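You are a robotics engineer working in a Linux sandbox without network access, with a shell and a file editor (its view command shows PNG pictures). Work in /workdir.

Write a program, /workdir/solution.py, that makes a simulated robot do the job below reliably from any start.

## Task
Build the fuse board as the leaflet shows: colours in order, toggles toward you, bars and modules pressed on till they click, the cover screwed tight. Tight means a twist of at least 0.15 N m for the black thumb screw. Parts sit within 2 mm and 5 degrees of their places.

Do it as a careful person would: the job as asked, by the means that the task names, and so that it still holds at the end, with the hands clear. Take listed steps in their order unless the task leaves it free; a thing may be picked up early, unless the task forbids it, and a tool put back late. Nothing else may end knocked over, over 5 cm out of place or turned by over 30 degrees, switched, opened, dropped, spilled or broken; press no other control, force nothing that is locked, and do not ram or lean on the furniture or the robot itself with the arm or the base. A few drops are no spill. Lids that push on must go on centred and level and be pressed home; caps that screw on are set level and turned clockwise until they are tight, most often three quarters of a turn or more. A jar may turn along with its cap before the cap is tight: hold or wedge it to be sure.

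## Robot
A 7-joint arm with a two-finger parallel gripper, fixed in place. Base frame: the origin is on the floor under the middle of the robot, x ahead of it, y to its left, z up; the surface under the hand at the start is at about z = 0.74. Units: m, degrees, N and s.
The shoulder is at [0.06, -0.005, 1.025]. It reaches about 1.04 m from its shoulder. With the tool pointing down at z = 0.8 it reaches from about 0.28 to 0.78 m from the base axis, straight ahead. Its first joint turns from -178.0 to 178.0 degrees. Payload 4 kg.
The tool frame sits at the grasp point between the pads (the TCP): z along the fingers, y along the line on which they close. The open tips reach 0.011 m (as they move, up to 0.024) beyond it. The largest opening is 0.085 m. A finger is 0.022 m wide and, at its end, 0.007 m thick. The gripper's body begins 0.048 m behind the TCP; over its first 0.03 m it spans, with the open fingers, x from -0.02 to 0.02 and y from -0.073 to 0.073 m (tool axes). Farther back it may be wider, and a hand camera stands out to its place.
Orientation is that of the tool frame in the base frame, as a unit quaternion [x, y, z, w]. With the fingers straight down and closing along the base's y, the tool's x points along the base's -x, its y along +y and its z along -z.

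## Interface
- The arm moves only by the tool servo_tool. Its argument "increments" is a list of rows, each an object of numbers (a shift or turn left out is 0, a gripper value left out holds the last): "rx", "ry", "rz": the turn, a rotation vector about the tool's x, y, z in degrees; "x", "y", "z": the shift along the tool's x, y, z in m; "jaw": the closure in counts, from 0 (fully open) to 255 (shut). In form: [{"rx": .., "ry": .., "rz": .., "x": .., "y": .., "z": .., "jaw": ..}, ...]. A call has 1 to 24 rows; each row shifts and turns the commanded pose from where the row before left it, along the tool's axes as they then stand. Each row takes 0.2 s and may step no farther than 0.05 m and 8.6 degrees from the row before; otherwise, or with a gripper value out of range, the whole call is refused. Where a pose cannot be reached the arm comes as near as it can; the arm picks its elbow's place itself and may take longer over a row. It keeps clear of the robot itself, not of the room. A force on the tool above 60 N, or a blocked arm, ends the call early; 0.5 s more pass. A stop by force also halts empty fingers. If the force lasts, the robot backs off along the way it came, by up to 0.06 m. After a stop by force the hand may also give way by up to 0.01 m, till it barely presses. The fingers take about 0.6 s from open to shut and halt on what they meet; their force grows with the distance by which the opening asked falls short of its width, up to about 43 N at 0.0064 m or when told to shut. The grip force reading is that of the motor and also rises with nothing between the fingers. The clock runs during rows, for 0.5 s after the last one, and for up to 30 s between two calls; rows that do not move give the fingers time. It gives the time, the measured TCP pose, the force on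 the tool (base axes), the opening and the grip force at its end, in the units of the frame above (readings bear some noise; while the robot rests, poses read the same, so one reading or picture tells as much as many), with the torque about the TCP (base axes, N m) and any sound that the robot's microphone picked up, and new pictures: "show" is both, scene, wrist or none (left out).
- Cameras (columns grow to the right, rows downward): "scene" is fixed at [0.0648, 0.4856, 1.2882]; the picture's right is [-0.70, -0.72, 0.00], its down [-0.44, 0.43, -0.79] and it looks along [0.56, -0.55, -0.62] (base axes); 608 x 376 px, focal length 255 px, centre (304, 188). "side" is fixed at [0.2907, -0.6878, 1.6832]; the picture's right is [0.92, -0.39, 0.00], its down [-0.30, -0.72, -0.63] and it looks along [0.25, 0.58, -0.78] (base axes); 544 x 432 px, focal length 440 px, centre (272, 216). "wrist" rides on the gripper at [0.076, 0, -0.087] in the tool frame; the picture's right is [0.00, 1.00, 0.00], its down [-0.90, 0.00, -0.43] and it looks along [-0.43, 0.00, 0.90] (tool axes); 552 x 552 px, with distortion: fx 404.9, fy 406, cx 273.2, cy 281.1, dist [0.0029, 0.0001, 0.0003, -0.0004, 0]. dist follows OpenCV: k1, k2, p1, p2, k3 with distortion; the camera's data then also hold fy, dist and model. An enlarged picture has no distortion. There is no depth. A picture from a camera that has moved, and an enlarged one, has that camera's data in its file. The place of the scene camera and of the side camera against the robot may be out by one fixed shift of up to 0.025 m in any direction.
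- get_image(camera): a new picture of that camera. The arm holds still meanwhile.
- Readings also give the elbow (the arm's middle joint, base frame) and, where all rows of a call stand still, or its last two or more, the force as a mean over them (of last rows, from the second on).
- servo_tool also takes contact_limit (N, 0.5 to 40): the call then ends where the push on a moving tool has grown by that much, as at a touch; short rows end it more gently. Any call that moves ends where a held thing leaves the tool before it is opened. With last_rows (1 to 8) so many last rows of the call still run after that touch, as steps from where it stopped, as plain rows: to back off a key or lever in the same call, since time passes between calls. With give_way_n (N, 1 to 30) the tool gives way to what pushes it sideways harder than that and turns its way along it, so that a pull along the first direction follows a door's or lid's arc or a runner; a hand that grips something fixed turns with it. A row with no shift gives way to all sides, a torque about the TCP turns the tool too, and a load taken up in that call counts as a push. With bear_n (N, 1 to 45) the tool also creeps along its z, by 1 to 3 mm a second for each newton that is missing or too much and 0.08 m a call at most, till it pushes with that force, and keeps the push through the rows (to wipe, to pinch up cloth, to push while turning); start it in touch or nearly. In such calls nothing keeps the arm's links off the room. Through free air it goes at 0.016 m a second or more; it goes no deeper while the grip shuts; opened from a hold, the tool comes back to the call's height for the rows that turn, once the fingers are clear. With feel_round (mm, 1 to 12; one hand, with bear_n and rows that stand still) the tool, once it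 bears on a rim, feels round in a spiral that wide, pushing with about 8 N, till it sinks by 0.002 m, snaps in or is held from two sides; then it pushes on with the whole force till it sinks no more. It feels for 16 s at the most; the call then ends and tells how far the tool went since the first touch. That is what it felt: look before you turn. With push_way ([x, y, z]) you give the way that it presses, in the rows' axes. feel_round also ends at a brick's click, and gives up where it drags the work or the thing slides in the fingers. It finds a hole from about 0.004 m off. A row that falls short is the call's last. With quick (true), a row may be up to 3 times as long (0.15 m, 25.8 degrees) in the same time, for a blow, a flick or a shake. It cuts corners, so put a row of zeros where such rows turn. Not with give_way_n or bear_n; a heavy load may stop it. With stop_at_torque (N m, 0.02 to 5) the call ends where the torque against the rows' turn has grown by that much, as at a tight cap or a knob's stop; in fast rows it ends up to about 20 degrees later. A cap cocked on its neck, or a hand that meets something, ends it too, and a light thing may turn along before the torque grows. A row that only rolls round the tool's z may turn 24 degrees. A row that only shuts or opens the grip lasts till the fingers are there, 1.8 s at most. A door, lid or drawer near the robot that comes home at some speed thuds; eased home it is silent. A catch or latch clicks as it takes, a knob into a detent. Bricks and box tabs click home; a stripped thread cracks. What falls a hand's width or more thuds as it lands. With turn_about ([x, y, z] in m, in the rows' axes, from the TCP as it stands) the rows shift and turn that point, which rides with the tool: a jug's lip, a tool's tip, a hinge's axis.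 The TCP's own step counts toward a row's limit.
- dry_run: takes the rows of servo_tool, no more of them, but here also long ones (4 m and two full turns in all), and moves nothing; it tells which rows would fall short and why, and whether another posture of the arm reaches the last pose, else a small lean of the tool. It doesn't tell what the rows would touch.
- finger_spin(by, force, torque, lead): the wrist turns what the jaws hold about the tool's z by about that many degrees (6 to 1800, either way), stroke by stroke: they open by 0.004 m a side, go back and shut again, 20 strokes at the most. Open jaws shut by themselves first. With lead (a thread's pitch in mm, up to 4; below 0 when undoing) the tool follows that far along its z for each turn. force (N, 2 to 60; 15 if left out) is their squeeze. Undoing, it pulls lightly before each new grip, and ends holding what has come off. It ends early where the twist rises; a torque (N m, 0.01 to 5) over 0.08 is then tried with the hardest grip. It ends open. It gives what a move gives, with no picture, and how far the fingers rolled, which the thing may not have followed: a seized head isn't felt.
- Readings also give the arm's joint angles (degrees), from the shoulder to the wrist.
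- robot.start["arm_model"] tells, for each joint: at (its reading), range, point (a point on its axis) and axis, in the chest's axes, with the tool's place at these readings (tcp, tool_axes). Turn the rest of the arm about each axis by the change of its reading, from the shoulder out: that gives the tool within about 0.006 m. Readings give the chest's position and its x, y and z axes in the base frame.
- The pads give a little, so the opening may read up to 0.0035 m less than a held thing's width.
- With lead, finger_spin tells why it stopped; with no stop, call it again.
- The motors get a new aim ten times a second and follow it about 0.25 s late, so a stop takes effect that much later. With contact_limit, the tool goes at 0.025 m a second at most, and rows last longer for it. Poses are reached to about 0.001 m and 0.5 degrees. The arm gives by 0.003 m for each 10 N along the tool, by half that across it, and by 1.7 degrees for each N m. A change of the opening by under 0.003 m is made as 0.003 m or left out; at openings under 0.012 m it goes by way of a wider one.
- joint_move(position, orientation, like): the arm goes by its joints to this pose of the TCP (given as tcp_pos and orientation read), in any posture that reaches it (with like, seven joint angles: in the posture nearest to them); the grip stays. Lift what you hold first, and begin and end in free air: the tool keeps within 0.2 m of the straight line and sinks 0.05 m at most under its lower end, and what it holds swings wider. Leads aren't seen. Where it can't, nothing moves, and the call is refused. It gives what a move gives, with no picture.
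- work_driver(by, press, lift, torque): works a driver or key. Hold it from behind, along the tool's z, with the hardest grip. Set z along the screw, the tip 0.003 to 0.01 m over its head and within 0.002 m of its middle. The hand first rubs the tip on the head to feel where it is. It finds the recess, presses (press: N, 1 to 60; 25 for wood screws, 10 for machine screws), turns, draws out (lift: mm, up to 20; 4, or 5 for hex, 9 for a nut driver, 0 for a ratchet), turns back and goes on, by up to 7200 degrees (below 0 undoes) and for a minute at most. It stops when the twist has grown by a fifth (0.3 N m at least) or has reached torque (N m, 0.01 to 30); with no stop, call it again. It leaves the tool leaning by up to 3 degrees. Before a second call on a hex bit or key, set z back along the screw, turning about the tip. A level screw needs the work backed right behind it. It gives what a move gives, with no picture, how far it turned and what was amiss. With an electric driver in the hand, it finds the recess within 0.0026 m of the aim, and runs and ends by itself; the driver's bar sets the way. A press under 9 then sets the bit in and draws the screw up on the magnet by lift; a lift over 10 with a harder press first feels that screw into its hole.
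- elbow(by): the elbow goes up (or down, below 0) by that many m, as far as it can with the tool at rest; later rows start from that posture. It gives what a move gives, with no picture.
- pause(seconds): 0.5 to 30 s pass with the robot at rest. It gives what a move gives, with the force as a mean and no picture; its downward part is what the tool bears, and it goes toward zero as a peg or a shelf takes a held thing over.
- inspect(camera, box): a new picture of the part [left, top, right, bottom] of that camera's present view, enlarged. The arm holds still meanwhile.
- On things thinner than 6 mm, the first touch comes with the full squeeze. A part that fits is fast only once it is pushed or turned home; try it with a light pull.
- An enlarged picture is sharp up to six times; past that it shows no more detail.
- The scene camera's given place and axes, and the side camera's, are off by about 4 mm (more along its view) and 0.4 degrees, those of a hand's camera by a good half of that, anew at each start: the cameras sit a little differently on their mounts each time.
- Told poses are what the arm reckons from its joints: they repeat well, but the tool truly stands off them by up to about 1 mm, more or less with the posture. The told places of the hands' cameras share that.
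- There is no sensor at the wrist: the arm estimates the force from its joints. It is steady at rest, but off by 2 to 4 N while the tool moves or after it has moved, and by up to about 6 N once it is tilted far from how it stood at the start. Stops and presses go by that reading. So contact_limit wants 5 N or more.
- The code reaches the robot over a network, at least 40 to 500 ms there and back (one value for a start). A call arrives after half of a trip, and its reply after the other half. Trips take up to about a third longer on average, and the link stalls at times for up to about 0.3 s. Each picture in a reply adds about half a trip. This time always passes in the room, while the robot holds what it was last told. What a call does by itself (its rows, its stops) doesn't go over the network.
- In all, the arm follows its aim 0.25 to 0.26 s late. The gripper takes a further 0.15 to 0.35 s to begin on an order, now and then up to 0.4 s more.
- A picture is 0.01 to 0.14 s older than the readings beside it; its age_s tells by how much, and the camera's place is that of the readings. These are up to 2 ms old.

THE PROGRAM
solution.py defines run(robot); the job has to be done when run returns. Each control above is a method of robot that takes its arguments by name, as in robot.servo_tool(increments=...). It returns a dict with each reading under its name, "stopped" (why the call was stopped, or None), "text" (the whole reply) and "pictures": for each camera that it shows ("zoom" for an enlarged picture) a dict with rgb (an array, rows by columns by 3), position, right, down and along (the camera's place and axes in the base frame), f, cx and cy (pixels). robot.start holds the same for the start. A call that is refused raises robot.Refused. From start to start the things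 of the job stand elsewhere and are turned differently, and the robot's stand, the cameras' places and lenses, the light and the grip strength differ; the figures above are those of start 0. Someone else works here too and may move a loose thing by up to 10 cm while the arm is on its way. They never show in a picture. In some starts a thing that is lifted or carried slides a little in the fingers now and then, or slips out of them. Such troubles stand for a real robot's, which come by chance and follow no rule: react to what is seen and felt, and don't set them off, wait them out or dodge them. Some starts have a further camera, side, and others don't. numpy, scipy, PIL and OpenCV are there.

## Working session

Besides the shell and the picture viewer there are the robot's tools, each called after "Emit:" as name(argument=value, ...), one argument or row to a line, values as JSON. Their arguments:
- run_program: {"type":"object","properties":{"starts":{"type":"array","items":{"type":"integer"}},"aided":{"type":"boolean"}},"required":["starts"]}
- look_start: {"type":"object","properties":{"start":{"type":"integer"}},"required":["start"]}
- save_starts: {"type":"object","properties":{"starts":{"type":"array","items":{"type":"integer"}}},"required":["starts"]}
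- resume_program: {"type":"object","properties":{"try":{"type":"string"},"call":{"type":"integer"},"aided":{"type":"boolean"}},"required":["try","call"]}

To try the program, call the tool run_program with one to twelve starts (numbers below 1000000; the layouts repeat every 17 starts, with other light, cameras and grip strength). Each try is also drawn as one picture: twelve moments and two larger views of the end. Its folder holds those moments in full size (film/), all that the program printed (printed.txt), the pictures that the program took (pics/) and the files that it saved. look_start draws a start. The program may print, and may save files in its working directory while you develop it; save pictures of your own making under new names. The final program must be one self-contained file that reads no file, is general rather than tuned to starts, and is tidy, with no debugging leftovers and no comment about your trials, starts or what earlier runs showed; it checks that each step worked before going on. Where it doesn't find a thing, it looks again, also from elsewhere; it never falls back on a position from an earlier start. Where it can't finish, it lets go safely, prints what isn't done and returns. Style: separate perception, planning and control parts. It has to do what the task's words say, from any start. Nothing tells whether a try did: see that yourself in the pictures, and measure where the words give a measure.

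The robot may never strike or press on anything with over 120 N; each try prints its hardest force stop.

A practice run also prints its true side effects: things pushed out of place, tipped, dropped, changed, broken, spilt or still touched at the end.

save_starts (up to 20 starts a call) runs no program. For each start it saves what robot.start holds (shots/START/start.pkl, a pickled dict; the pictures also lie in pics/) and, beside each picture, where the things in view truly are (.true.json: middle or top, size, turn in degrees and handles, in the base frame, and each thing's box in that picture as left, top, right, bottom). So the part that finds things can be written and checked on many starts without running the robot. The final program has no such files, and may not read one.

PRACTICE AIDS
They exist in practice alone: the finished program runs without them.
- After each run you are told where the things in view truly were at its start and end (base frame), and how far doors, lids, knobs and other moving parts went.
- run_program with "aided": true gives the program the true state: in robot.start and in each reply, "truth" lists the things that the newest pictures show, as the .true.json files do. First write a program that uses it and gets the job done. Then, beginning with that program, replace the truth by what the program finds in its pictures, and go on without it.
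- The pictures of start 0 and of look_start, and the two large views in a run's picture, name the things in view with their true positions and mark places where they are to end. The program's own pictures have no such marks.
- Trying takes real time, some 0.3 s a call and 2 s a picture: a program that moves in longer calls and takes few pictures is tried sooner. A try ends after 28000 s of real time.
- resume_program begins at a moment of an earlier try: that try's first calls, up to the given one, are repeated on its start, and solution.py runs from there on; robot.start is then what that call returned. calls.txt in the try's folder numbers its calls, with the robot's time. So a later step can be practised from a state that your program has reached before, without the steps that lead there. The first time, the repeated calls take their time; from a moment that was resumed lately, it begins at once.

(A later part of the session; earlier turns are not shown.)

```bash
cd /workdir && cat src/a_geometry.py src/b_parts.py
```

```text
import collections
import contextlib
import functools
import itertools
import math

import cv2
import numpy as np
from scipy import ndimage
from scipy.spatial import ConvexHull
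from scipy.spatial.transform import Rotation

MM = 0.001
X, Y, Z = np.eye(3)
TABLE_Z = 0.74


# ======================================================================================
# Geometry: poses are 4 x 4 matrices, shapes are unions of convex solids
# ======================================================================================

def pose(position=(0, 0, 0), rotation=None):
    out = np.eye(4)
    out[:3, 3] = position
    if rotation is not None:
        out[:3, :3] = rotation
    return out


def turn(axis, degrees):
    return Rotation.from_rotvec(np.asarray(axis, float) * math.radians(degrees)).as_matrix()


def turned(axis, degrees):
    return pose(rotation=turn(axis, degrees))


def shift_mm(x=0.0, y=0.0, z=0.0):
    return pose((x * MM, y * MM, z * MM))


def raised(frame, height):
    return pose((0, 0, height)) @ frame


def inverse(frame):
    return pose(-frame[:3, :3].T @ frame[:3, 3], frame[:3, :3].T)


def carry(frame, points):
    return np.asarray(points) @ frame[:3, :3].T + frame[:3, 3]


def rotvec(rotation):
    return Rotation.from_matrix(rotation).as_rotvec()


def twist(frame):
    """Shift and rotation vector of a pose, as six numbers."""
    return np.r_[frame[:3, 3], rotvec(frame[:3, :3])]


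def untwist(six):
    return pose(six[:3], Rotation.from_rotvec(six[3:]).as_matrix())


def gap(a, b, point=(0, 0, 0)):
    """How far two poses of one body are apart: metres at a point of the body, and degrees."""
    return (float(np.linalg.norm(carry(a, point) - carry(b, point))),
            math.degrees(np.linalg.norm(rotvec(a[:3, :3].T @ b[:3, :3]))))


def unit(vector):
    return vector / np.maximum(np.linalg.norm(vector, axis=-1, keepdims=True), 1e-12)


def heading(vector):
    return math.degrees(math.atan2(vector[1], vector[0]))


def angle_between(a, b):
    return math.degrees(math.acos(np.clip(unit(a) @ unit(b), -1, 1)))


def wrap(degrees):
    return (degrees + 180) % 360 - 180


class Solid:
    """A convex body of one colour, from its corners in mm. Paint is a solid too thin to touch."""

    def __init__(self, corners_mm, colour, paint=False):
        self.corners = np.array(corners_mm, float) * MM
        self.colour, self.paint = colour, paint
        hull = ConvexHull(self.corners)
        keys = np.round(hull.equations * (1e4, 1e4, 1e4, 1e6)) + 0.0
        _, first, face = np.unique(keys, axis=0, return_index=True, return_inverse=True)
        face = face.ravel()
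        self.planes = hull.equations[first]
        self.edges = [(*np.delete(hull.simplices[k], j), face[k], face[other])
                      for k in range(len(face)) for j, other in enumerate(hull.neighbors[k])
                      if face[k] < face[other]]
        self.low, self.high = self.corners.min(0), self.corners.max(0)

    def holds(self, points):
        return (points @ self.planes[:, :3].T + self.planes[:, 3]).max(-1) < 0


def block(x, y, z, colour, bevel=0.0):
    """A box over the ranges x, y and z; a single number means that far to either side of zero."""
    ranges = np.array([(-r, r) if np.isscalar(r) else r for r in (x, y, z)], float)
    middle, half = ranges.mean(1), abs(ranges[:, 1] - ranges[:, 0]) / 2
    signs = np.array(list(itertools.product((-1, 1), repeat=3)))
    insets = (1 - np.eye(3)) * bevel if bevel else np.zeros((1, 3))
    return Solid([middle + sign * (half - inset) for sign in signs for inset in insets], colour)


def patch(x, y, z, colour):
    """Paint over the ranges x and y, on a level face at height z."""
    solid = block(x, y, (z - 0.05, z + 0.05), colour)
    solid.paint = True
    return solid


def prism(outline, axis, ends, colour):
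    """An outline in the two other coordinates, drawn out along axis 0, 1 or 2."""
    return Solid([np.insert(np.array(p, float), axis, end) for p in outline for end in ends], colour)


def lathe(centre, axis, profile, colour, sides=16, paint=False):
    """A body of revolution from (radius, place along the axis) pairs."""
    ring = [(math.cos(a), math.sin(a)) for a in np.arange(sides) * 2 * math.pi / sides]
    return Solid([np.insert(np.add(centre, np.multiply(radius, spoke)), axis, place)
                  for radius, place in profile for spoke in ring], colour, paint)


def disc(centre, axis, place, radius, colour):
    return lathe(centre, axis, [(radius, place - 0.05), (radius, place + 0.05)], colour, paint=True)


class Shape:
    """A rigid thing: its solids, the boxes that bound them, and points on its edges and faces."""

    def __init__(self, solids, spacing=2 * MM):
        self.solids, self.spacing = solids, spacing
        self.bodies = [s for s in solids if not s.paint]
        self.corners = np.vstack([s.corners for s in self.bodies])
        self.middle = (self.corners.min(0) + self.corners.max(0)) / 2
        self.hull = self.corners[ConvexHull(self.corners).vertices]
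        self.radius = np.linalg.norm(self.corners - self.middle, axis=1).max()
        self.boxes = Boxes(np.array([(s.low + s.high) / 2 for s in self.bodies]),
                           np.tile(np.eye(3), (len(self.bodies), 1, 1)),
                           np.array([(s.high - s.low) / 2 for s in self.bodies]))
        low, high = self.corners.min(0), self.corners.max(0)
        self.outline = Boxes(self.middle[None], np.eye(3)[None], (high - low)[None] / 2)
        filling = np.random.default_rng(0).uniform(low, high, (1000, 3))
        self.filling = filling[self.holds(filling)]
        self._sample_edges()

    def holds(self, points):
        inside = np.zeros(points.shape[:-1], bool)
        for solid in self.bodies:
            near = ((points > solid.low) & (points < solid.high)).all(-1)
            inside[near] |= solid.holds(points[near])
        return inside

    def _sample_edges(self):
        """Keeps the edges that show on the union: not buried ones, nor seams in a flat face."""
        rows = []
        for solid in self.solids:
            for i, j, f, g in solid.edges:
                a, b = solid.corners[i], solid.corners[j]
                length = np.linalg.norm(b - a)
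                if length < 0.7 * MM:
                    continue
                count = max(1, round(length / (self.spacing / 2 if solid.paint else self.spacing)))
                for t in (np.arange(count) + 0.5) / count:
                    rows.append((*(a + t * (b - a)), *((b - a) / length), *solid.planes[f, :3],
                                 *solid.planes[g, :3], solid.paint))
        rows = np.array(rows)
        points, along, first = rows[:, :3], rows[:, 3:6], rows[:, 6:9]
        angles = (np.arange(16) + 0.5) * math.pi / 8
        ring = (np.cos(angles)[:, None] * first[:, None]
                + np.sin(angles)[:, None] * np.cross(along, first)[:, None])
        buried = self.holds(points[:, None] + 0.2 * MM * ring).sum(1)
        rows = rows[np.where(rows[:, 12], ~self.holds(points) & (buried < 14), (buried != 8) & (buried < 14))]
        self.edge_points, self.edge_along = rows[:, :3], rows[:, 3:6]
        self.edge_normals = rows[:, 6:12].reshape(-1, 2, 3)
        self.edge_sharp = (self.edge_normals[:, 0] * self.edge_normals[:, 1]).sum(1) < 0.75

    def hides(self, eye, points):
        """Which points this shape hides from the eye (all in the shape's frame)."""
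        if len(points) > 1500:
            return np.concatenate([self.hides(eye, half) for half in np.array_split(points, 2)])
        hidden = np.zeros(len(points), bool)
        rays = points - eye
        reach = 1 - 0.3 * MM / np.linalg.norm(rays, axis=1)
        for solid, crossed in zip(self.bodies, self.boxes.crossed(eye, rays, reach).T):
            if crossed.any():
                hidden[crossed] |= ray_hits(solid.planes, eye, rays[crossed], reach[crossed])
        return hidden


def ray_hits(planes, eye, rays, reach):
    """Whether rays from the eye pass through a convex body before the fraction `reach` of them."""
    rate = rays @ planes[:, :3].T
    rate = np.where(abs(rate) < 1e-12, 1e-12, rate)
    cut = -(planes[:, :3] @ eye + planes[:, 3] + 0.02 * MM) / rate
    enter = np.where(rate < 0, cut, 0).max(1)
    leave = np.where(rate > 0, cut, np.inf).min(1)
    return (enter < leave) & (enter < reach)


class Boxes:
    """A set of oriented boxes: centres, axes (as columns) and half sizes."""

    def __init__(self, centres, axes, halves):
        self.centres, self.axes, self.halves = centres, axes, halves

    def __len__(self):
        return len(self.centres)

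    def __getitem__(self, chosen):
        return Boxes(self.centres[chosen], self.axes[chosen], self.halves[chosen])

    def __add__(self, other):
        return Boxes(*(np.concatenate([getattr(self, field), getattr(other, field)])
                       for field in ("centres", "axes", "halves")))

    @staticmethod
    def none():
        return Boxes(np.zeros((0, 3)), np.zeros((0, 3, 3)), np.zeros((0, 3)))

    def at(self, frame):
        return Boxes(carry(frame, self.centres), frame[:3, :3] @ self.axes, self.halves)

    def grown(self, margin):
        return Boxes(self.centres, self.axes, self.halves + margin)

    def extents(self):
        return (abs(self.axes) @ self.halves[..., None])[..., 0]

    def lowest(self):
        return (self.centres - self.extents())[:, 2].min()

    def crossed(self, eye, rays, reach):
        """For each ray and box, whether the ray enters the box before the fraction `reach` of it."""
        start = np.einsum("bi,bij->bj", eye - self.centres, self.axes)
        rate = (rays @ self.axes.transpose(1, 0, 2).reshape(3, -1)).reshape(len(rays), len(self), 3)
        rate = np.where(abs(rate) < 1e-12, 1e-12, rate)
        middle, span = -start / rate, self.halves / abs(rate)
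        enter, leave = (middle - span).max(2), (middle + span).min(2)
        return (enter < leave) & (leave > 0) & (enter < reach[:, None])

    def clearance(self, frames, others, most=0.02):
        """For each frame, the least gap (up to `most`) between these boxes there and the others."""
        frames = np.asarray(frames).reshape(-1, 4, 4)
        least = np.full(len(frames), most)
        if not len(others) or not len(self) or not len(frames):
            return least
        if len(frames) > 400:
            return np.concatenate([self.clearance(frames[k:k + 400], others, most) for k in range(0, len(frames), 400)])
        centres = np.einsum("fij,bj->fbi", frames[:, :3, :3], self.centres) + frames[:, None, :3, 3]
        axes = frames[:, None, :3, :3] @ self.axes
        extents = (abs(axes) @ self.halves[..., None])[..., 0] + most
        spans = others.extents()
        close = ((others.centres + spans > (centres - extents).min((0, 1)))
                 & (others.centres - spans < (centres + extents).max((0, 1)))).all(1)
        others, spans = others[close], spans[close]
        near = np.ones((len(frames), len(self), len(others)), bool)
        for k in range(3):
            near &= abs(centres[..., k, None] - others.centres[:, k]) < extents[..., k, None] + spans[:, k]
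        f, b, o = np.nonzero(near)
        np.minimum.at(least, f, box_gaps(centres[f, b], axes[f, b], self.halves[b],
                                         others.centres[o], others.axes[o], others.halves[o]))
        return least


def box_gaps(centre_a, axes_a, half_a, centre_b, axes_b, half_b):
    """The widest gap between pairs of boxes along their separating axes; negative if they overlap."""
    rotation = axes_a.transpose(0, 2, 1) @ axes_b
    size = abs(rotation)
    offset = np.einsum("nij,ni->nj", axes_a, centre_b - centre_a)
    widest = np.maximum(
        (abs(offset) - half_a - np.einsum("nij,nj->ni", size, half_b)).max(1, initial=-1),
        (abs(np.einsum("nij,ni->nj", rotation, offset)) - half_b
         - np.einsum("nij,ni->nj", size, half_a)).max(1, initial=-1))
    for i, j in itertools.product(range(3), repeat=2):
        i1, i2, j1, j2 = (i + 1) % 3, (i + 2) % 3, (j + 1) % 3, (j + 2) % 3
        length = np.sqrt(np.maximum(1 - rotation[:, i, j] ** 2, 1e-9))
        apart = (abs(offset[:, i2] * rotation[:, i1, j] - offset[:, i1] * rotation[:, i2, j])
                 - half_a[:, i1] * size[:, i2, j] - half_a[:, i2] * size[:, i1, j]
                 - half_b[:, j1] * size[:, i, j2] - half_b[:, j2] * size[:, i, j1])
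        widest = np.maximum(widest, np.where(length > 0.02, apart / length, -1))
    return widest


# ======================================================================================
# The kit, in mm. Each part's z points up as it is fitted, and its y to the rear of the case
# ======================================================================================

SIDES = (-1, 1)
PITCH = 18
RAIL_Y = -22
FLOOR_Z = 23.5
WALL_Z = 54
NOTCH_X = (-90, -30, 30, 90)
POST_X = 123
KNOB_TOP = 17.5 * MM
KNOB_WIDTH = 25.4 * MM
THREAD_PITCH = 0.8 * MM


def frustum(levels, colour, x=0.0, y=0.0):
    """Rectangles about one upright axis, given as (half length, half width, height)."""
    return Solid([(x + i * a, y + j * b, z) for a, b, z in levels for i in SIDES for j in SIDES], colour)


def fence(x, y, half_x, half_y, thick, z, colour):
    return ([block((x - half_x, x + half_x), (y + s * (half_y - thick), y + s * half_y), z, colour) for s in SIDES]
            + [block((x + s * (half_x - thick), x + s * half_x), (y - half_y + thick, y + half_y - thick), z, colour)
               for s in SIDES])


def case_shape():
    solids = [block(146, 96, (0, 20), "wood", bevel=1.5), block(137, 84, (20, FLOOR_Z), "white"),
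              block(137, (-84, -81), (FLOOR_Z, WALL_Z), "white"), block(134, (81, 84), (FLOOR_Z, 32), "white"),
              block(108, (RAIL_Y - 13.5, RAIL_Y + 13.5), (FLOOR_Z, 24.5), "steel")]
    stops = [-134] + [x + s * 11 for x in NOTCH_X for s in SIDES] + [134]
    solids += [block(stops[k:k + 2], (81, 84), (32, WALL_Z), "white") for k in range(0, 10, 2)]
    for s, label in zip(SIDES, ("blue", "green")):
        solids += [block((s * 134, s * 137), (-81, 84), (FLOOR_Z, WALL_Z), "white"),
                   block((s * 12, s * 100), (42, 56), (FLOOR_Z, 33), "white"),
                   disc((s * 24, 49), 2, 33, 3.05, "black"), disc((s * 88, 49), 2, 33, 3.05, "black"),
                   patch((s * 50.5, s * 61.5), (27.5, 38.5), FLOOR_Z, label),
                   block(108, (RAIL_Y + s * 12.7, RAIL_Y + s * 17.5), (29.5, 30.5), "steel"),
                   prism([(s * 108.4, FLOOR_Z), (s * 114.2, FLOOR_Z), (s * 114.2, 43.5), (s * 112.3, 45.5),
                          (s * 110.3, 45.5), (s * 108.4, 43.5)], 1, (RAIL_Y - 22, RAIL_Y + 22), "black"),
                   lathe((s * POST_X, RAIL_Y), 2, [(6.5, FLOOR_Z), (6.5, 88)], "white", sides=20),
                   disc((s * POST_X, RAIL_Y), 2, 88, 4.15, "brass"),
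                   disc((s * POST_X, RAIL_Y), 2, 88.05, 2.75, "black")]
    return Shape(solids, 3 * MM)


def cover_shape():
    top = (34, 36.6)
    solids = fence(0, 0, 137, 84, 3, (0, 34), "white")
    solids += [block(137, (-84, RAIL_Y - 23.3), top, "white"), block(137, (RAIL_Y + 23.3, 84), top, "white"),
               frustum([(45, 7, 36.6), (45, 7, 52.6), (43, 5, 54.6)], "grey", y=25)]
    for s in SIDES:
        solids += [block((s * 108.8, s * 137), (RAIL_Y - 23.3, RAIL_Y + 23.3), top, "white"),
                   disc((s * POST_X, RAIL_Y), 2, 36.6, 3.1, "black")]
    return Shape(solids, 3 * MM)


def housing(half_width, half_length, colour):
    """What breakers and blanks share: two feet astride the rail, the shoulders and the nose."""
    foot, middle = (half_length - 17.9) / 2, (half_length + 17.9) / 2
    nose = [(s * y, z) for s in SIDES for y, z in ((22.5, 42), (22.5, 68), (20.6, 70))]
    return [block(half_width, half_length, (6, 42), colour), prism(nose, 0, (-half_width, half_width), colour)] + [
        frustum([(half_width - 1.2, foot - 1.8, 0), (half_width, foot, 2.7), (half_width, foot, 6)], colour, y=s * middle)
        for s in SIDES]


def module_shape(poles):
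    half = poles * PITCH / 2 - 0.2
    solids = housing(half, 41, "white")
    solids += [prism([(-17, 70), (-3, 70), (-11, 78), (-15.5, 77)], 0, (2.2 - half, half - 2.2), "own"),
               patch(half - 1, (12.5, 20), 70, "own")]
    for x in (np.arange(poles) - (poles - 1) / 2) * PITCH:
        solids += [patch((x - 4.5, x + 4.5), (-35.3, -30.7), 42, "black"), disc((x, 32.7), 2, 42.5, 3.1, "steel")]
    return Shape(solids)


def entry_shape():
    solids = [block(10.65, 1.85, (3.2, 25.7), "black")]
    for s in SIDES:
        solids += [prism([(s * 1.85, 25.7), (s * 7, 25.7), (s * 7, 0), (s * 3.6, 0), (s * 1.85, 3.1)], 0, (-15, 15), "black"),
                   disc((0, 13.7), 1, s * 7.2, 7.4, "black")]
    return Shape(solids, 1.2 * MM)


def bar_shape():
    solids = [block(42, 7, (0, 15), "own", bevel=1), block(38.5, 3.65, (14, 21.6), "brass")]
    solids += [lathe((s * 32, 0), 2, [(2.95, 0), (2.95, -6.2), (1.7, -8)], "own", sides=12) for s in SIDES]
    solids += [lathe((11 * k, 0), 2, [(2.5, 21.6), (2.5, 23.2)], "steel", sides=10) for k in range(-3, 4)]
    return Shape(solids)


def comb_shape():
    teeth = [frustum([(4, 1.7, 0), (4, 1.7, -5.8), (2.4, 0.5, -8.7)], "copper", x=k * PITCH) for k in range(-3, 4)]
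    return Shape([block(62.8, 4.8, (0, 7), "red"), block(15, 4.8, (7, 20), "red")] + teeth)


def screw_shape():
    return Shape([lathe((0, 0), 2, [(11.3, 5), (12.7, 5.8), (12.7, 15.7), (11.5, 17.5)], "black", sides=24),
                  lathe((0, 0), 2, [(4.3, 0), (4.3, 5)], "steel", sides=12),
                  lathe((0, 0), 2, [(2.45, 0), (2.45, -13.3)], "steel", sides=10)], 1.5 * MM)


MODULE_NESTS = ([(47 * (k - 2.5), 0, 1) for k in range(6)]
                + [(92.5, 114, 1), (36.5, 114, 1), (-31.5, 114, 2), (-105.5, 114, 2)])
ENTRY_NESTS = (-96, -32, 32, 96)


def module_tray_shape():
    solids = [block(142, (-113, 161), (0, 9), "wood")]
    for x, y, poles in MODULE_NESTS:
        half, span = poles * PITCH / 2 + 0.7, (y - 17, y + 17)
        solids += [block((x + s * half, x + s * (half + 6)), span, (9, 26), "wood") for s in SIDES]
        solids.append(block((x - half, x + half), span, (9, 15), "wood"))
    solids += fence(-56, -86, 65, 9, 6, (9, 16), "wood")
    for x in (52.5, 112.5):
        solids += fence(x, -86, 9, 9, 6, (9, 22.5), "wood")
    return Shape(solids, 4 * MM)


def cover_tray_shape():
    solids = [block(142, (-67, 217), (0, 9), "wood")]
    for x in ENTRY_NESTS:
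        solids += fence(x, 0, 20.8, 12.7, 5, (9, 13.5), "wood")
    for s in SIDES:
        solids += fence(s * 64, -47.8, 41.8, 9.7, 6, (9, 17.5), "wood")
    return Shape(solids, 4 * MM)


def leaflet_shape():
    slices = [(z, z * 0.33) for z in np.linspace(0, 295, 7)]
    return Shape([prism([(y0, z0), (200 - y0, z0), (y1, z1), (200 - y1, z1)], 0, (-212.5, 212.5), "white")
                  for (z0, y0), (z1, y1) in zip(slices, slices[1:])], 6 * MM)


class Kind:
    """A sort of thing: its shape, the colour of its marked faces and the turns that leave it alike."""

    def __init__(self, name, shape, colour=None, symmetry=1):
        self.name, self.shape, self.colour = name, shape, colour
        self.symmetries = [turned(Z, 360 * k / symmetry) for k in range(symmetry)]
        self.round = symmetry > 2

    def nearest(self, frame, other):
        """Of the poses that look like `frame`, the one turned least from `other`."""
        return max((frame @ s for s in self.symmetries), key=lambda f: np.sum(f[:3, :3] * other[:3, :3]))

    def gap(self, a, b):
        distance = gap(a, b, self.shape.middle)[0]
        return distance, angle_between(a[:3, 2], b[:3, 2]) if self.round else gap(self.nearest(a, b), b)[1]


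class Thing:
    """One thing on the table, with its last known pose and the doubt about that, in metres.

    Once it has a seat, it moves with the seat's base."""

    def __init__(self, kind, frame=None):
        self.kind, self.shape, self._pose = kind, kind.shape, frame
        self.seat = self.last_seen = None
        self.doubt = 2 * MM

    @property
    def frame(self):
        base = np.eye(4) if self.seat is None else self.seat.base.frame
        return None if base is None or self._pose is None else base @ self._pose

    @frame.setter
    def frame(self, frame):
        self._pose = frame if self.seat is None else inverse(self.seat.base.frame) @ frame

    @property
    def middle(self):
        return carry(self.frame, self.shape.middle)

    @property
    def boxes(self):
        return self.shape.boxes.at(self.frame)

    def adjust(self, frame, about, error):
        """Moves the thing along the table toward a measured pose, as far as the error of that merits."""
        gain = self.doubt ** 2 / (self.doubt ** 2 + error ** 2)
        step = twist(inverse(about) @ frame @ inverse(self.frame) @ about) * (1, 1, 0, 0, 0, 1)
        self.frame = about @ untwist(gain * step) @ inverse(about) @ self.frame
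        self.doubt *= math.sqrt(1 - gain)

    def settle(self, seat, place):
        self.seat, self._pose = seat, place

    def lose(self):
        self.last_seen = self.middle
        self.seat = self._pose = None


CASE = Kind("case", case_shape())
COVER = Kind("cover", cover_shape())
MODULE_TRAY = Kind("module tray", module_tray_shape())
COVER_TRAY = Kind("cover tray", cover_tray_shape())
LEAFLET = Kind("leaflet", leaflet_shape())
ONE_POLE, TWO_POLE, BAR = module_shape(1), module_shape(2), bar_shape()
BARS = [Kind(colour + " bar", BAR, colour, symmetry=2) for colour in ("blue", "green")]
MODULES = [Kind("red isolator", TWO_POLE, "red"), Kind("teal leakage module", TWO_POLE, "teal")] + [
    Kind(colour + " breaker", ONE_POLE, colour) for colour in ("black", "yellow", "blue", "orange", "purple", "green")]
BLANK = Kind("blank", Shape(housing(8.8, 27, "grey")), symmetry=2)
ENTRY = Kind("cable entry", entry_shape(), symmetry=2)
COMB = Kind("comb", comb_shape(), symmetry=2)
SCREW = Kind("thumb screw", screw_shape(), symmetry=24)
SPOT = Kind("spot", Shape([block(125, 125, (0, 60), "anything")], 0.1))


@functools.lru_cache(maxsize=2)
def assembly(base, *parts):
    """A thing and the parts seated in it, as one kind."""
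    solids = list(base.shape.solids)
    for part in parts:
        place = inverse(base.frame) @ part.frame
        solids += [Solid(carry(place, s.corners) / MM, part.kind.colour if s.colour == "own" else s.colour, s.paint)
                   for s in part.shape.solids]
    return Kind(base.kind.name, Shape(solids, base.shape.spacing)) if parts else base.kind


class Seat:
    """Where a part belongs on another thing, and how it goes in.

    Its heights over home are given in mm: the part passes other things from `depth` on, has to be
    well aimed from `gate` on, and slides freely to below `catch`. There a push of `force` clicks it
    home. `upright` is how much it matters that the hand stands straight."""

    def __init__(self, base, kind, place, depth, catch, gate=None, force=0, upright=0.5):
        self.base, self.kind, self.place, self.force, self.upright = base, kind, shift_mm(*place), force, upright
        self.depth, self.gate, self.catch = depth * MM, (gate or depth) * MM, catch * MM
        self.in_row = kind in MODULES or kind is BLANK

    @property
    def frame(self):
        return self.base.frame @ self.place

    def holds(self, place):
        """Whether a part at this pose on the base sits right. A screw only has to stand in its hole."""
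        offset = (place - self.place)[:3, 3]
        if self.kind is SCREW:
            return np.linalg.norm(offset[:2]) < 2.2 * MM and offset[2] < self.catch + MM
        distance, angle = self.kind.gap(place, self.place)
        return distance < 2 * MM and angle < 5

    def twins(self):
        """The poses in which the part looks right here, in the frame of the base."""
        return [self.place @ twin for twin in self.kind.symmetries[::3 if self.kind.round else 1]]


def leaflet_seats(case):
    """The seats in the case, in the leaflet's order."""
    seats = [Seat(case, kind, (x, 49, 33), 8, 4, force=26) for kind, x in zip(BARS, (-56, 56))]
    seats += [Seat(case, ENTRY, (x, 82.5, 27.8), 26.2, 2, upright=4) for x in NOTCH_X]
    left = -108
    for kind in MODULES + [BLANK] * 2:
        width = PITCH * (2 if kind.shape is TWO_POLE else 1)
        seats.append(Seat(case, kind, (left + width / 2, RAIL_Y, 24.5), 70, 8.5, gate=7, force=28, upright=6))
        left += width
    seats += [Seat(case, COMB, (9, RAIL_Y - 33, 66.5), 8.7, 3, force=24, upright=6),
              Seat(case, COVER, (0, 0, WALL_Z), 48, 2.6, gate=7)]
    return seats + [Seat(case, SCREW, (s * POST_X, RAIL_Y, WALL_Z + 36.6), 13.3, 7.3, upright=1.5) for s in SIDES]


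def comb_stand(module_tray):
    """The slot in the tray that holds the comb upright."""
    return Seat(module_tray, COMB, (-56, -86, 18), 7, 4)
```

```bash
cd /workdir && cat src/c_arm.py src/d_vision.py
```

```text
# ======================================================================================
# The robot's own body: gripper outline and arm kinematics
# ======================================================================================

FULL_OPENING = 85.3 * MM
PAD_HALF_WIDTH = 11 * MM
PAD_LENGTH = 37.5 * MM


def tip_reach(opening):
    """How far the finger tips stand out beyond the TCP at this opening."""
    return math.sqrt((57.5 * MM) ** 2 - (opening / 2 - 5.7 * MM) ** 2) - 33.1 * MM


def finger_boxes(opening):
    """Both fingers with their links, in the tool frame."""
    face, tip = opening / 2 / MM, tip_reach(opening) / MM
    rows = []
    for side in (-1, 1):
        rows += [((0, side * (face + 4), tip - 19), 0, (11, 4, 19)),
                 ((0, side * (face + 10.5), tip - 22), 0, (7.5, 3, 19)),
                 ((0, side * (face + 16.6), tip - 29), side * 20.5, (9, 6, 24)),
                 ((0, side * (face + 16), tip - 49), 0, (17, 16, 10)),
                 ((0, side * (face + 77) / 2, (tip - 150) / 2), 0, (20, (71 - face) / 2, (tip + 38) / 2))]
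    return boxes_from(rows)


def boxes_from(rows):
    return Boxes(np.array([r[0] for r in rows], float) * MM, np.array([turn(X, r[1]) for r in rows]),
                 np.array([r[2] for r in rows], float) * MM)


PALM_BOXES = boxes_from([((0, 0, -74), 0, (20, 45, 26)),
                         ((0, 0, -120), 0, (39, 40, 24)),
                         ((-45, 0, -103), 0, (11, 18, 20)),
                         ((80, 0, -97), 0, (20, 22, 20)),
                         ((50, 0, -115), 0, (16, 12, 12)),
                         ((55, 0, -150), 0, (23, 46, 14)),
                         ((0, 0, -205), 0, (46, 46, 62)),
                         ((0, 0, -310), 0, (62, 62, 52))])


@functools.lru_cache(maxsize=None)
def hand_boxes(opening):
    return finger_boxes(opening) + PALM_BOXES


def lean(tools):
    """How far tool poses are from pointing straight down, in degrees."""
    return np.degrees(np.arccos(np.clip(-tools[..., 2, 2], -1, 1)))


class Arm:
    """Closed-form kinematics of the arm, near enough to judge reach and to choose a posture."""

    SWIVELS = np.radians(np.arange(-60, 61, 10))
    MARGINS = (6, 6, 6, 3, 30, 4, 12)

    def __init__(self, start):
        model = start["arm_model"]
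        points = np.array(model["point"]) + start["chest position"]
        self.shoulder = points[1]
        self.upper = np.linalg.norm(points[3] - points[1])
        self.fore = np.linalg.norm(points[5] - points[3])
        self.hand = np.linalg.norm(np.array(model["tcp"]) - model["point"][5])
        self.limits = np.array(model["range"])
        chain = np.eye(3)
        for angle, axis in zip(model["at"], (Z, Y, -Z, Y, -Z, Y, -Z)):
            chain = chain @ turn(axis, angle)
        self.flange = chain.T @ np.array(model["tool_axes"]).T

    def _wrist(self, frames):
        """Where the wrist is from the shoulder, and how far."""
        wrist = frames[:, :3, 3] - self.hand * frames[:, :3, 2] - self.shoulder
        return wrist, np.linalg.norm(wrist, axis=1)

    def bend(self, frames):
        """The least angle between tool and forearm, wherever the elbow is. The wrist winds up where it passes zero."""
        wrist, span = self._wrist(frames)
        cosines = (frames[:, :3, 2] * unit(wrist)).sum(1), (span ** 2 + self.fore ** 2 - self.upper ** 2) / (2 * span * self.fore)
        tool, forearm = np.degrees(np.arccos(np.clip(cosines, -1, 1)))
        return tool - forearm

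    def postures(self, frames):
        """For each tool pose, the best joint angles and their strain; the strain is inf out of reach."""
        frames = np.asarray(frames).reshape(-1, 4, 4)
        wrist, span = self._wrist(frames)
        spare, bend = self.upper + self.fore - span, self.bend(frames)
        line = unit(wrist)
        across = unit(np.cross(Z, line))
        along = np.minimum((self.upper ** 2 - self.fore ** 2 + span ** 2) / (2 * span), self.upper)
        out = np.sqrt(self.upper ** 2 - along ** 2)
        elbow = (along[:, None] * line)[:, None] + out[:, None, None] * (
            np.cos(self.SWIVELS)[:, None] * np.cross(line, across)[:, None]
            + np.sin(self.SWIVELS)[:, None] * across[:, None])
        q1, q2, first = self._swing(unit(elbow))
        q3, q4, second = self._swing(np.einsum("fsji,fsj->fsi", first, unit(wrist[:, None] - elbow)))
        rest = (first @ second).swapaxes(-1, -2) @ (frames[:, None, :3, :3] @ self.flange.T)
        q5, q6, third = self._swing(rest[..., 2])
        roll = third.swapaxes(-1, -2) @ rest
        q7 = np.arctan2(roll[..., 1, 0], roll[..., 0, 0])
        joints = np.degrees(np.stack([q1, q2, -q3, q4, -q5, q6, -q7], -1))
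        leaning_back = abs(joints[..., 2:3]) > 90
        joints = np.where(leaning_back, wrap(joints * (1, -1, 1, 1, 1, 1, 1) + (180, 0, 180, 0, 0, 0, 0)), joints)
        room = np.minimum(joints - self.limits[:, 0], self.limits[:, 1] - joints)
        strain = ((np.maximum(1 - room / (30, 20, 30, 15, 60, 15, 50), 0) ** 2).sum(-1) * 2
                  + (joints[..., 2] / 90) ** 2 * 0.5 + self.SWIVELS ** 2 * 1.2)
        best = np.arange(len(frames)), (strain + 100 * (room < self.MARGINS).any(-1)).argmin(1)
        strain = strain[best] + np.maximum(1 - spare / 0.04, 0) ** 2 + 1.5 * np.maximum((25 - bend) / 17, 0) ** 2
        return joints[best], np.where((room[best] < self.MARGINS).any(-1) | (spare < 0.006) | (bend < -15), np.inf, strain)

    def strain(self, frames):
        return self.postures(frames)[1]

    @staticmethod
    def _swing(direction):
        """The turns about z and then y that take z onto the direction, and their rotation."""
        about_z = np.arctan2(direction[..., 1], direction[..., 0])
        about_y = np.arccos(np.clip(direction[..., 2], -1, 1))
        side = np.stack([-np.sin(about_z), np.cos(about_z), 0 * about_z], -1)
        return about_z, about_y, np.stack([np.cross(side, direction), side, direction], -1)


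# ======================================================================================
# Perception: pictures, and the fitting of shapes to their colours and edges
# ======================================================================================

# How each shade looks to the camera, in light and in shadow.
SHADES = {
    "mat": [(150, 178, 154), (112, 140, 114), (62, 84, 62), (186, 206, 190)],
    "wood": [(180, 148, 106), (222, 194, 142), (122, 88, 46), (196, 176, 140), (76, 54, 26), (130, 106, 74)],
    "light": [(230, 228, 224), (196, 194, 194), (180, 182, 192), (190, 182, 168)],
    "grey": [(150, 142, 128), (130, 130, 134), (116, 106, 92)],
    "dark": [(78, 78, 82), (46, 45, 44), (20, 19, 16), (66, 62, 54)],
    "red": [(200, 52, 50), (226, 92, 84), (120, 24, 20)],
    "orange": [(236, 140, 50), (240, 172, 90), (190, 96, 20)],
    "yellow": [(232, 214, 70), (238, 228, 120), (180, 150, 30)],
    "green": [(50, 150, 64), (120, 200, 130), (24, 92, 30)],
    "teal": [(60, 176, 178), (110, 200, 200), (24, 110, 110)],
    "blue": [(66, 110, 206), (120, 160, 226), (32, 60, 130)],
    "purple": [(140, 70, 190), (184, 134, 216), (84, 36, 116)],
}

# How well each colour of a surface agrees with each shade seen in its place.
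AGREEMENT = {
    "mat": {"mat": 1, "dark": 0.35},
    "wood": {"wood": 1, "dark": 0.4, "grey": 0.25, "orange": 0.5, "yellow": 0.3},
    "white": {"light": 1, "grey": 1, "dark": 0.35, "wood": 0.3, "mat": 0.1},
    "grey": {"light": 0.9, "grey": 1, "dark": 0.85, "mat": 0.1, "wood": 0.1},
    "black": {"dark": 1, "grey": 0.6},
    "steel": {"light": 1, "grey": 1, "dark": 0.8, "wood": 0.5, "mat": 0.5},
    "brass": {"yellow": 1, "wood": 0.9, "orange": 0.9, "light": 0.7, "dark": 0.5, "grey": 0.4},
    "copper": {"orange": 1, "wood": 1, "red": 0.7, "light": 0.7, "yellow": 0.5, "dark": 0.3},
    "red": {"red": 1, "orange": 0.3, "dark": 0.1},
    "orange": {"orange": 1, "wood": 0.3, "red": 0.3},
    "yellow": {"yellow": 1, "wood": 0.2},
    "green": {"green": 1, "mat": 0.15, "dark": 0.1},
    "teal": {"teal": 1, "mat": 0.1},
    "blue": {"blue": 1, "dark": 0.1},
    "purple": {"purple": 1},
    "anything": dict.fromkeys(SHADES, 1),
}
COLOURS = list(AGREEMENT) + ["own"]
AGREES = np.array([[row.get(shade, 0) for shade in SHADES] for row in AGREEMENT.values()], np.float32)
MAT_RGB = np.array((146, 170, 146))
EDGE_BINS = 6


def shade_features(rgb):
    rgb = np.asarray(rgb, np.float32)
    level = rgb.max(-1) + 25
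    return np.stack([(rgb[..., 0] - rgb[..., 1]) / level, (rgb[..., 1] - rgb[..., 2]) / level, 0.2 * np.log(level)], -1)


def classify(rgb):
    samples = shade_features([sample for samples in SHADES.values() for sample in samples])
    shade = np.array([k for k, samples in enumerate(SHADES.values()) for _ in samples], np.uint8)
    return shade[(shade_features(rgb) @ samples.T - (samples ** 2).sum(1) / 2).argmax(-1)]


def palette(kind):
    """Colour numbers of a shape's solids as they are on this kind of thing."""
    return np.array([*range(len(AGREEMENT)), COLOURS.index(kind.colour or "anything")], np.uint8)


class Canvas:
    """A camera's depth map and colour map, into which shapes are drawn."""

    def __init__(self, size, focal, centre):
        self.size, self.focal, self.centre = size, focal, centre
        self.across, self.down = ((np.arange(size, dtype=np.float32) - np.float32(c)) / np.float32(focal) for c in centre)
        self.depth = np.full((size, size), np.inf, np.float32)
        self.colour = np.zeros((size, size), np.uint8)

    def draw(self, shape, seen_at):
        """Draws a shape whose pose in the camera's frame is `seen_at`."""
        for solid in shape.solids:
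            corners = carry(seen_at, solid.corners)
            if corners[:, 2].max() < 0.01:
                continue
            pixels = corners[:, :2] / np.maximum(corners[:, 2:], 0.002) * self.focal + self.centre
            (left, top), (right, bottom) = np.clip([pixels.min(0), pixels.max(0) + 1], 0, self.size).astype(int)
            if left == right or top == bottom:
                continue
            normals = solid.planes[:, :3] @ seen_at[:3, :3].T
            heights = solid.planes[:, 3] - normals @ seen_at[:3, 3]
            slopes = (-normals / np.where(abs(heights) < 1e-7, 1e-7, heights)[:, None]).astype(np.float32)
            nearness = (slopes[:, 0, None] * self.across[left:right])[:, None] + (
                slopes[:, 1, None] * self.down[top:bottom] + slopes[:, 2, None])[:, :, None]
            enter = nearness[heights > 0].min(0, initial=np.inf)
            depth = self.depth[top:bottom, left:right]
            hit = (enter > nearness[heights <= 0].max(0, initial=0)) & (enter > 1 / depth) & (enter < 200)
            depth[hit] = 1 / enter[hit]
            self.colour[top:bottom, left:right][hit] = COLOURS.index(solid.colour)


class Picture:
    """One picture of the hand's camera. Its maps of shade, edge and depth are at half size."""

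    def __init__(self, rgb, frame, focal, centre, tool, opening, gains=1.0):
        self.rgb, self.frame, self.focal, self.centre = rgb, frame, focal, np.array(centre, float)
        self.tool, self.opening, self.gains = tool, opening, gains
        self.size = len(rgb) // 2
        self.eye = frame[:3, 3]
        self._layers = {}

    def project(self, points):
        """Pixels and depths of points in the base frame."""
        local = (points - self.eye) @ self.frame[:3, :3]
        depth = np.maximum(local[..., 2], 0.002)
        return local[..., :2] / depth[..., None] * self.focal + self.centre, depth

    def cells(self, pixels):
        """Flat indices into the half-size maps, and which pixels lie within the picture."""
        cell = ((pixels + 0.5) / 2).astype(np.int32)
        inside = ((cell > 0) & (cell < self.size - 1)).all(-1)
        return np.where(inside, cell[..., 1] * self.size + cell[..., 0], 0), inside

    def shows(self, point, margin=0.0):
        pixel, depth = self.project(point)
        return (abs(pixel - self.size) < self.size + (margin * self.focal / depth)[..., None]).all(-1) & (depth > 0.02)

    def canvas(self):
        return Canvas(self.size, self.focal / 2, (self.centre - 0.5) / 2)

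    def small(self):
        small = cv2.resize(self.rgb, (self.size, self.size), interpolation=cv2.INTER_AREA)
        return cv2.GaussianBlur(small, (0, 0), 0.5)

    def shades(self):
        return classify(self.small * np.float32(self.gains))

    def edge_distances(self):
        """For each direction of an edge, the distance to the nearest one, in quarters of a cell."""
        toned = cv2.LUT(self.small, TONE.astype(np.uint8))
        dx, dy = (cv2.Sobel(toned, cv2.CV_16S, *order) for order in ((1, 0), (0, 1)))
        edges = cv2.Canny(dx, dy, 40, 80, L2gradient=True) > 0
        dx, dy = dx.astype(np.float32), dy.astype(np.float32)
        direction = np.arctan2(2 * (dx * dy).sum(-1), (dx * dx - dy * dy).sum(-1)) / 2 * EDGE_BINS / math.pi
        maps = []
        for k in range(EDGE_BINS):
            alike = abs((direction - k + EDGE_BINS / 2) % EDGE_BINS - EDGE_BINS / 2) < 0.9
            distance = cv2.distanceTransform((~(edges & alike)).astype(np.uint8), cv2.DIST_L2, 3)
            maps.append(np.minimum(distance * 4, 255).astype(np.uint8).ravel())
        return np.array(maps)

    def finger_depth(self):
        canvas = self.canvas()
        if self.opening is not None:
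            canvas.draw(finger_shape(round(self.opening, 3)), inverse(self.frame) @ self.tool)
        return canvas.depth

    def layer(self, thing):
        """The cells that a thing covers, with its depth and colour there."""
        key = thing.frame.tobytes()
        if self._layers.get(thing, (None,))[0] != key:
            canvas = self.canvas()
            if self.shows(thing.middle, 1.5 * thing.shape.radius):
                canvas.draw(thing.shape, inverse(self.frame) @ thing.frame)
            cells = np.flatnonzero(canvas.depth < np.inf).astype(np.int32)
            self._layers[thing] = key, (cells, canvas.depth.flat[cells], palette(thing.kind)[canvas.colour.flat[cells]])
        return self._layers[thing][1]

    def edges_near(self, pixels, along, reach):
        """The way to the likeliest edge across from each point, in pixels, and that edge's contrast."""
        normal = along[:, ::-1] * (1, -1)
        steps = np.arange(-reach - 2, reach + 3)
        line = (pixels[:, None] + steps[:, None] * normal[:, None]).astype(np.float32)
        profile = sum(TONE[cv2.remap(self.rgb, line + np.float32(k * along[:, None]), None, cv2.INTER_LINEAR,
                                     borderMode=cv2.BORDER_REPLICATE)] for k in (-3, -1.5, 0, 1.5, 3)) / 5
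        slope = ndimage.gaussian_filter1d(profile, 0.9, axis=1, order=1, mode="nearest")[:, 1:-1]
        slope = np.sqrt((slope ** 2).sum(-1))
        before, here, after = slope[:, :-2], slope[:, 1:-1], slope[:, 2:]
< truncated lines 300-302 >
...ere + 8) * np.exp(-(offset / reach) ** 2)
        best = np.arange(len(merit)), merit.argmax(1)
        return normal, offset[best], (peak * here)[best]


# A tone curve that lifts the contrast within dark things.
TONE = (255 * ((np.arange(256) + 6) / 261) ** 0.7).astype(np.float32)


@functools.lru_cache(maxsize=None)
def finger_shape(opening):
    boxes = finger_boxes(opening).grown(0.5 * MM)
    signs = np.array(list(itertools.product(SIDES, repeat=3)))
    return Shape([Solid((centre + (signs * half) @ axes.T) / MM, "anything")
                  for centre, axes, half in zip(boxes.centres, boxes.axes, boxes.halves)], 0.1)


class View:
    """A picture together with what is expected in it: the table, the known things and the fingers."""

    def __init__(self, picture, things, table):
        self.picture = picture
        canvas = picture.canvas()
        rays = np.stack(np.broadcast_arrays(canvas.across, canvas.down[:, None], np.float32(1)), -1).reshape(-1, 3)
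        rays = rays @ picture.frame[:3, :3].T.astype(np.float32)
        depth = np.float32(TABLE_Z - picture.eye[2]) / np.minimum(rays[:, 2], -1e-3)
        on_table = table.holds(picture.eye[:2] + rays[:, :2] * depth[:, None])
        colour = np.where(on_table, COLOURS.index("mat"), COLOURS.index("anything"))
        depth += 0.01
        for thing in things:
            cells, near, paint = picture.layer(thing)
            front = near < depth[cells]
            depth[cells[front]], colour[cells[front]] = near[front], paint[front]
        self.shades = picture.shades.ravel()
        self.explained = AGREES[colour, self.shades]
        self.depth = cv2.erode(np.minimum(depth.reshape(canvas.depth.shape), picture.finger_depth),
                               np.ones((3, 3), np.uint8)).ravel()

    def in_sight(self, points):
        """The cells at which points appear, whether nothing known hides them, and their depths."""
        pixels, depth = self.picture.project(points)
        cells, inside = self.picture.cells(pixels)
        return cells, inside & (depth < self.depth[cells] + 3 * MM), depth


class Table:
    """The outline of the mat, as half planes."""

    def __init__(self, corners):
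        self.planes = ConvexHull(corners).equations

    def holds(self, points, margin=0.0):
        inside = np.ones(points.shape[:-1], bool)
        for a, b, c in self.planes:
            inside &= points[..., 0] * a + points[..., 1] * b < -c - margin
        return inside


def visible_edges(shape, eye):
    """The edge points of a shape that show from an eye in its frame, and which are on its outline."""
    facing = np.einsum("nki,ni->nk", shape.edge_normals, unit(eye - shape.edge_points))
    outline = facing[:, 0] * facing[:, 1] < 0
    chosen = np.flatnonzero(np.where(shape.edge_sharp, facing.max(1) > 0.05, outline))
    chosen = chosen[~shape.hides(eye, shape.edge_points[chosen])]
    return chosen, outline[chosen]


class Aspects:
    """Samples of a shape's faces and edges as it looks from each side, worked out when first needed."""

    COUNT = 160

    def __init__(self, shape):
        self.shape = shape
        self.ready = np.zeros(7 ** 3, bool)
        self.faces, self.edges, self.along = np.zeros((3, 7 ** 3, self.COUNT, 3), np.float32)
        self.colours = np.zeros((7 ** 3, self.COUNT), np.uint8)
        self.face_weights = np.zeros((7 ** 3, self.COUNT), np.float32)

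    def index(self, directions):
        steps = np.round(3 * directions / abs(directions).max(1, keepdims=True)).astype(int)
        index = (steps + 3) @ (49, 7, 1)
        for k in np.unique(index[~self.ready[index]]):
            self._work_out(k)
        return index

    def _work_out(self, k):
        shape, random = self.shape, np.random.default_rng(k)
        look = -unit(np.array(np.unravel_index(k, (7, 7, 7))) - 3 + (0.02, 0.03, 0.05))
        right = unit(np.cross(look, (0.48, 0.6, 0.64)))
        distance = 0.25 + shape.radius
        camera = pose(shape.middle - distance * look, np.c_[right, np.cross(look, right), look])
        canvas = Canvas(64, 30 * distance / shape.radius, (31.5, 31.5))
        canvas.draw(shape, inverse(camera))
        rows, columns = np.nonzero(canvas.depth < np.inf)
        colours = canvas.colour[rows, columns]
        share = np.bincount(colours)[colours] ** -0.4 * np.where(colours == COLOURS.index("own"), 1.5, 1)
        picks = np.searchsorted(np.cumsum(share) / share.sum(), (np.arange(self.COUNT) * 0.618034 + 0.3) % 1)
        rows, columns = rows[picks], columns[picks]
        rays = np.c_[canvas.across[columns], canvas.down[rows], np.ones(self.COUNT)]
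        self.faces[k] = carry(camera, rays * canvas.depth[rows, columns, None])
        self.colours[k] = colours[picks]
        self.face_weights[k] = len(colours) / canvas.focal ** 2 * distance ** 2 / shape.radius ** 2
        chosen, outline = visible_edges(shape, camera[:3, 3])
        share = np.linalg.norm(np.cross(shape.edge_along[chosen], look), axis=1) * (1 + outline)
        picks = chosen[np.searchsorted(np.cumsum(share) / share.sum(), (np.arange(self.COUNT) * 0.618034 + random.random()) % 1)]
        self.edges[k], self.along[k] = shape.edge_points[picks], shape.edge_along[picks]
        self.ready[k] = True


aspects_of = functools.lru_cache(maxsize=None)(Aspects)


def compare(kind, frames, views, samples, blur):
    """For many poses at once: the share of the thing in sight, how well its colours agree, how much
    of the pictures it explains that nothing else does, and how near its edges lie to seen ones."""
    aspects, colours = aspects_of(kind.shape), palette(kind)
    turns, places = frames[:, :3, :3].astype(np.float32), frames[:, None, :3, 3].astype(np.float32)
    sums = np.zeros((7, len(frames)))
    for view in views:
        picture = view.picture
        near = np.flatnonzero(picture.shows(turns @ kind.shape.middle + places[:, 0], kind.shape.radius))
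        if not len(near):
            continue
        back, place = turns[near].transpose(0, 2, 1), places[near]
        index = aspects.index((back @ (picture.eye - place[:, 0])[..., None])[..., 0] - kind.shape.middle)
        cells, seen, _ = view.in_sight(aspects.faces[index, :samples] @ back + place)
        agrees = AGREES[colours[aspects.colours[index, :samples]], view.shades[cells]] * seen
        size = aspects.face_weights[index, 0]
        sums[:4, near] += (seen.mean(1), agrees.mean(1), size * (agrees - view.explained[cells] * seen).mean(1), size * seen.mean(1))
        if blur:
            points = aspects.edges[index, :samples] @ back + place
            cells, seen, depth = view.in_sight(points)
            normal = np.cross(points - picture.eye, aspects.along[index, :samples] @ back) @ picture.frame[:3, :2]
            bins = np.round(np.arctan2(normal[..., 1], normal[..., 0]) * EDGE_BINS / math.pi).astype(int) % EDGE_BINS
            apart = picture.edge_distances[bins, cells] / (4 + 2 * blur * picture.focal / depth)
            sums[4:6, near] += (seen.mean(1), (np.exp(-apart ** 2) * seen).mean(1))
    sight = sums[0] + 0.3
    return sums[0], sums[1] / sight, sums[2] / (sums[3] + 0.3 * sums[3] / np.maximum(sums[0], 1e-6) + 1e-6), sums[5] / (sums[4] + 0.3)


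def likeness(kind, frames, views, samples=48, blur=None):
    _, agreement, news, edges = compare(kind, frames, views, samples, blur)
    sunk = np.maximum(TABLE_Z - (frames[:, 2, :3] @ kind.shape.hull.T).min(1) - frames[:, 2, 3] - 2 * MM, 0)
    return agreement + news + edges - 20 * sunk


FREE = np.array([0.02, 0.02, 0.02, 0.5, 0.5, 0.5])
STANDING = np.array([0.02, 0.02, 0.0005, 0.001, 0.001, 0.5])
IN_HAND = np.array([0.004, 0.0003, 0.004, 0.01, 0.1, 0.01])
UNMOVED = np.array([0.001, 0.001, 0.0004, 0.001, 0.001, 0.007])
NESTED = np.array([0.002, 0.002, 0.001, 0.02, 0.02, 0.03])


class Fit:
    """A pose fitted to the edges in some views, with measures of how well it accounts for them.

    `slack` tells how far it may shift and turn from the guess, along the axes of the frame `axes`."""

    def __init__(self, kind, guess, views, slack=FREE, axes=None, reaches=(4, 2.5, 1.5, 0.8, 0.5)):
        self.kind, self.frame = kind, guess
        self.axes = pose(carry(guess, kind.shape.middle), guess[:3, :3]) if axes is None else axes
        self.views = [v for v in views if v.picture.shows(carry(guess, kind.shape.middle), kind.shape.radius)]
        self.stiffness = np.diag(np.r_[slack, [0.3 * MM] * 3 * len(self.views)] ** -2.0)
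        self.state = np.zeros(len(self.stiffness))
        self.support = 0.0
        for reach in reaches:
            self._improve(guess, reach * MM)
        self.sight, self.agreement, self.news, _ = (
            float(value[0]) for value in compare(kind, self.frame[None], self.views, Aspects.COUNT, None))
        self.marked = self._marks_agree()
        self.score = self.agreement + self.news + 2 * self.support + 0.5 * self.marked

    def as_seen_in(self, picture):
        """The pose with the small shift that suits one picture, as the arm stood for it."""
        k = next((k for k, view in enumerate(self.views) if view.picture is picture), None)
        return self.frame if k is None else pose(self.state[6 + 3 * k:9 + 3 * k]) @ self.frame

    def _marks_agree(self):
        """The share of the thing's own colour that shows where it should."""
        aspects, own, agreeing, seen = aspects_of(self.kind.shape), COLOURS.index("own"), 0.0, 0.0
        if self.kind.colour is None:
            return 1.0
        for view in self.views:
            k = aspects.index(carry(inverse(self.frame), view.picture.eye[None]) - self.kind.shape.middle)[0]
            cells, shown, _ = view.in_sight(carry(self.frame, aspects.faces[k, aspects.colours[k] == own]))
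            agreeing += AGREES[palette(self.kind)[own], view.shades[cells[shown]]].sum()
            seen += shown.sum()
        return float(agreeing / (seen + 2))

    def _improve(self, guess, reach):
        rows = [self._measure(k, reach) for k in range(len(self.views))]
        rows = [row for row in rows if row is not None]
        if not rows:
            return
        slopes, misses, weights, scales, fine, counts = (np.concatenate(column) for column in zip(*rows))
        step = np.zeros(len(self.state))
        for _ in range(6):
            trust = weights / (1 + ((misses - slopes @ step) / scales) ** 2) ** 2 / scales ** 2
            normal = slopes.T @ (slopes * trust[:, None]) + self.stiffness
            step = np.linalg.solve(normal, slopes.T @ (trust * misses) - self.stiffness @ self.state)
        self.state += step
        self.frame = self.axes @ untwist(self.state[:6]) @ inverse(self.axes) @ guess
        self.support = float((fine * np.exp(-((misses - slopes @ step) / scales) ** 2 / 2) * counts).sum() / (counts.sum() + 10))

    def _measure(self, k, reach):
        """How far the seen edges lie from the shape's in one view, and how the unknowns move them."""
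        view, shape = self.views[k], self.kind.shape
        picture, own = view.picture, slice(6 + 3 * k, 9 + 3 * k)
        frame = pose(self.state[own]) @ self.frame
        chosen, outline = visible_edges(shape, carry(inverse(frame), picture.eye))
        points = carry(frame, shape.edge_points[chosen])
        _, seen, depth = view.in_sight(points)
        if seen.sum() < 8:
            return None
        chosen, outline, points, depth = chosen[seen], outline[seen], points[seen], depth[seen]
        pixels = picture.project(points)[0]
        along = picture.project(points + 0.1 * MM * shape.edge_along[chosen] @ frame[:3, :3].T)[0] - pixels
        length = np.linalg.norm(along, axis=1) * depth / (0.1 * MM * picture.focal)
        scale = picture.focal / np.median(depth)
        reach = int(np.clip(round(reach * scale), 2, 30))
        normal, misses, contrast = picture.edges_near(pixels, unit(along), reach)
        push = np.c_[normal * picture.focal, -((pixels - picture.centre) * normal).sum(1)] / depth[:, None]
        push = push @ picture.frame[:3, :3].T
        centre = carry(self.axes, self.state[:3])
        slopes = np.zeros((len(points), len(self.state)))
        slopes[:, :3] = push @ self.axes[:3, :3]
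        slopes[:, 3:6] = np.cross(points - centre, push) @ self.axes[:3, :3]
        slopes[:, own] = push
        counts = np.minimum(length, 1) * (1 + outline)
        weights = counts * contrast / (contrast + 6) * min(1, 60 / len(points))
        return slopes, misses, weights, np.full(len(points), max(0.8, reach / 3)), contrast / (contrast + 2), counts


def spun(frames, middle, shifts, turns):
    """Poses shifted and turned about a body's middle, both along the base's axes."""
    out = frames.copy()
    out[:, :3, :3] = Rotation.from_rotvec(turns).as_matrix() @ frames[:, :3, :3]
    out[:, :3, 3] += shifts + (frames[:, :3, :3] - out[:, :3, :3]) @ middle
    return out


def distinct(kind, frames, scores, count, apart):
    """The indices of the best poses, leaving out those that lie close to a better one."""
    order = np.argsort(-scores)[:30 * count]
    marks = np.array([[0, 0, 0], [0, 0, 1], [0, 0, 0] if kind.round else [1, 0, 0]]) * kind.shape.radius * 0.6
    spots = [np.einsum("nij,mj->nmi", frames[order, :3, :3], carry(s, marks + kind.shape.middle))
             + frames[order, None, :3, 3] for s in kind.symmetries[:1 if kind.round else None]]
    free, kept = np.ones(len(order), bool), []
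    while free.any() and len(kept) < count:
        k = free.argmax()
        kept.append(order[k])
        for twin in spots:
            free &= np.linalg.norm(twin - spots[0][k], axis=2).max(1) > apart
    return np.array(kept)


def search(kind, frames, views, shift, angle, standing=False, keep=4):
    """Fits from the most promising of many rough poses, which may be off by `shift` and `angle`."""
    random = np.random.default_rng(1)
    scores = np.concatenate([likeness(kind, frames[k:k + 2000], views, 40) for k in range(0, len(frames), 2000)])
    mask = np.array([1, 1, 0, 0, 0, 1]) if standing else np.ones(6)
    for count, scale in ((40, 1), (30, 0.8), (20, 0.6), (14, 0.45), (10, 0.33), (8, 0.25), (8, 0.18)):
        frames = frames[distinct(kind, frames, scores, count, 2 * shift * max(scale, 0.5))]
        tries = 400 // count
        noise = random.normal(size=(len(frames), tries, 6)) * mask * scale * np.repeat((shift, math.radians(angle)), 3)
        noise *= random.random((len(frames), tries, 6)) < 0.6
        noise[:, 0] = 0
        noise = noise.reshape(-1, 6)
        frames = spun(np.repeat(frames, tries, 0), kind.shape.middle, noise[:, :3], noise[:, 3:])
        scores = likeness(kind, frames, views, 48 if scale > 0.5 else 96, shift * scale * 0.6)
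        best = scores.reshape(-1, tries).argmax(1) + np.arange(0, len(scores), tries)
        frames, scores = frames[best], scores[best]
    return [Fit(kind, frame, views, STANDING if standing else FREE)
            for frame in frames[distinct(kind, frames, scores, keep, shift / 2)]]
```

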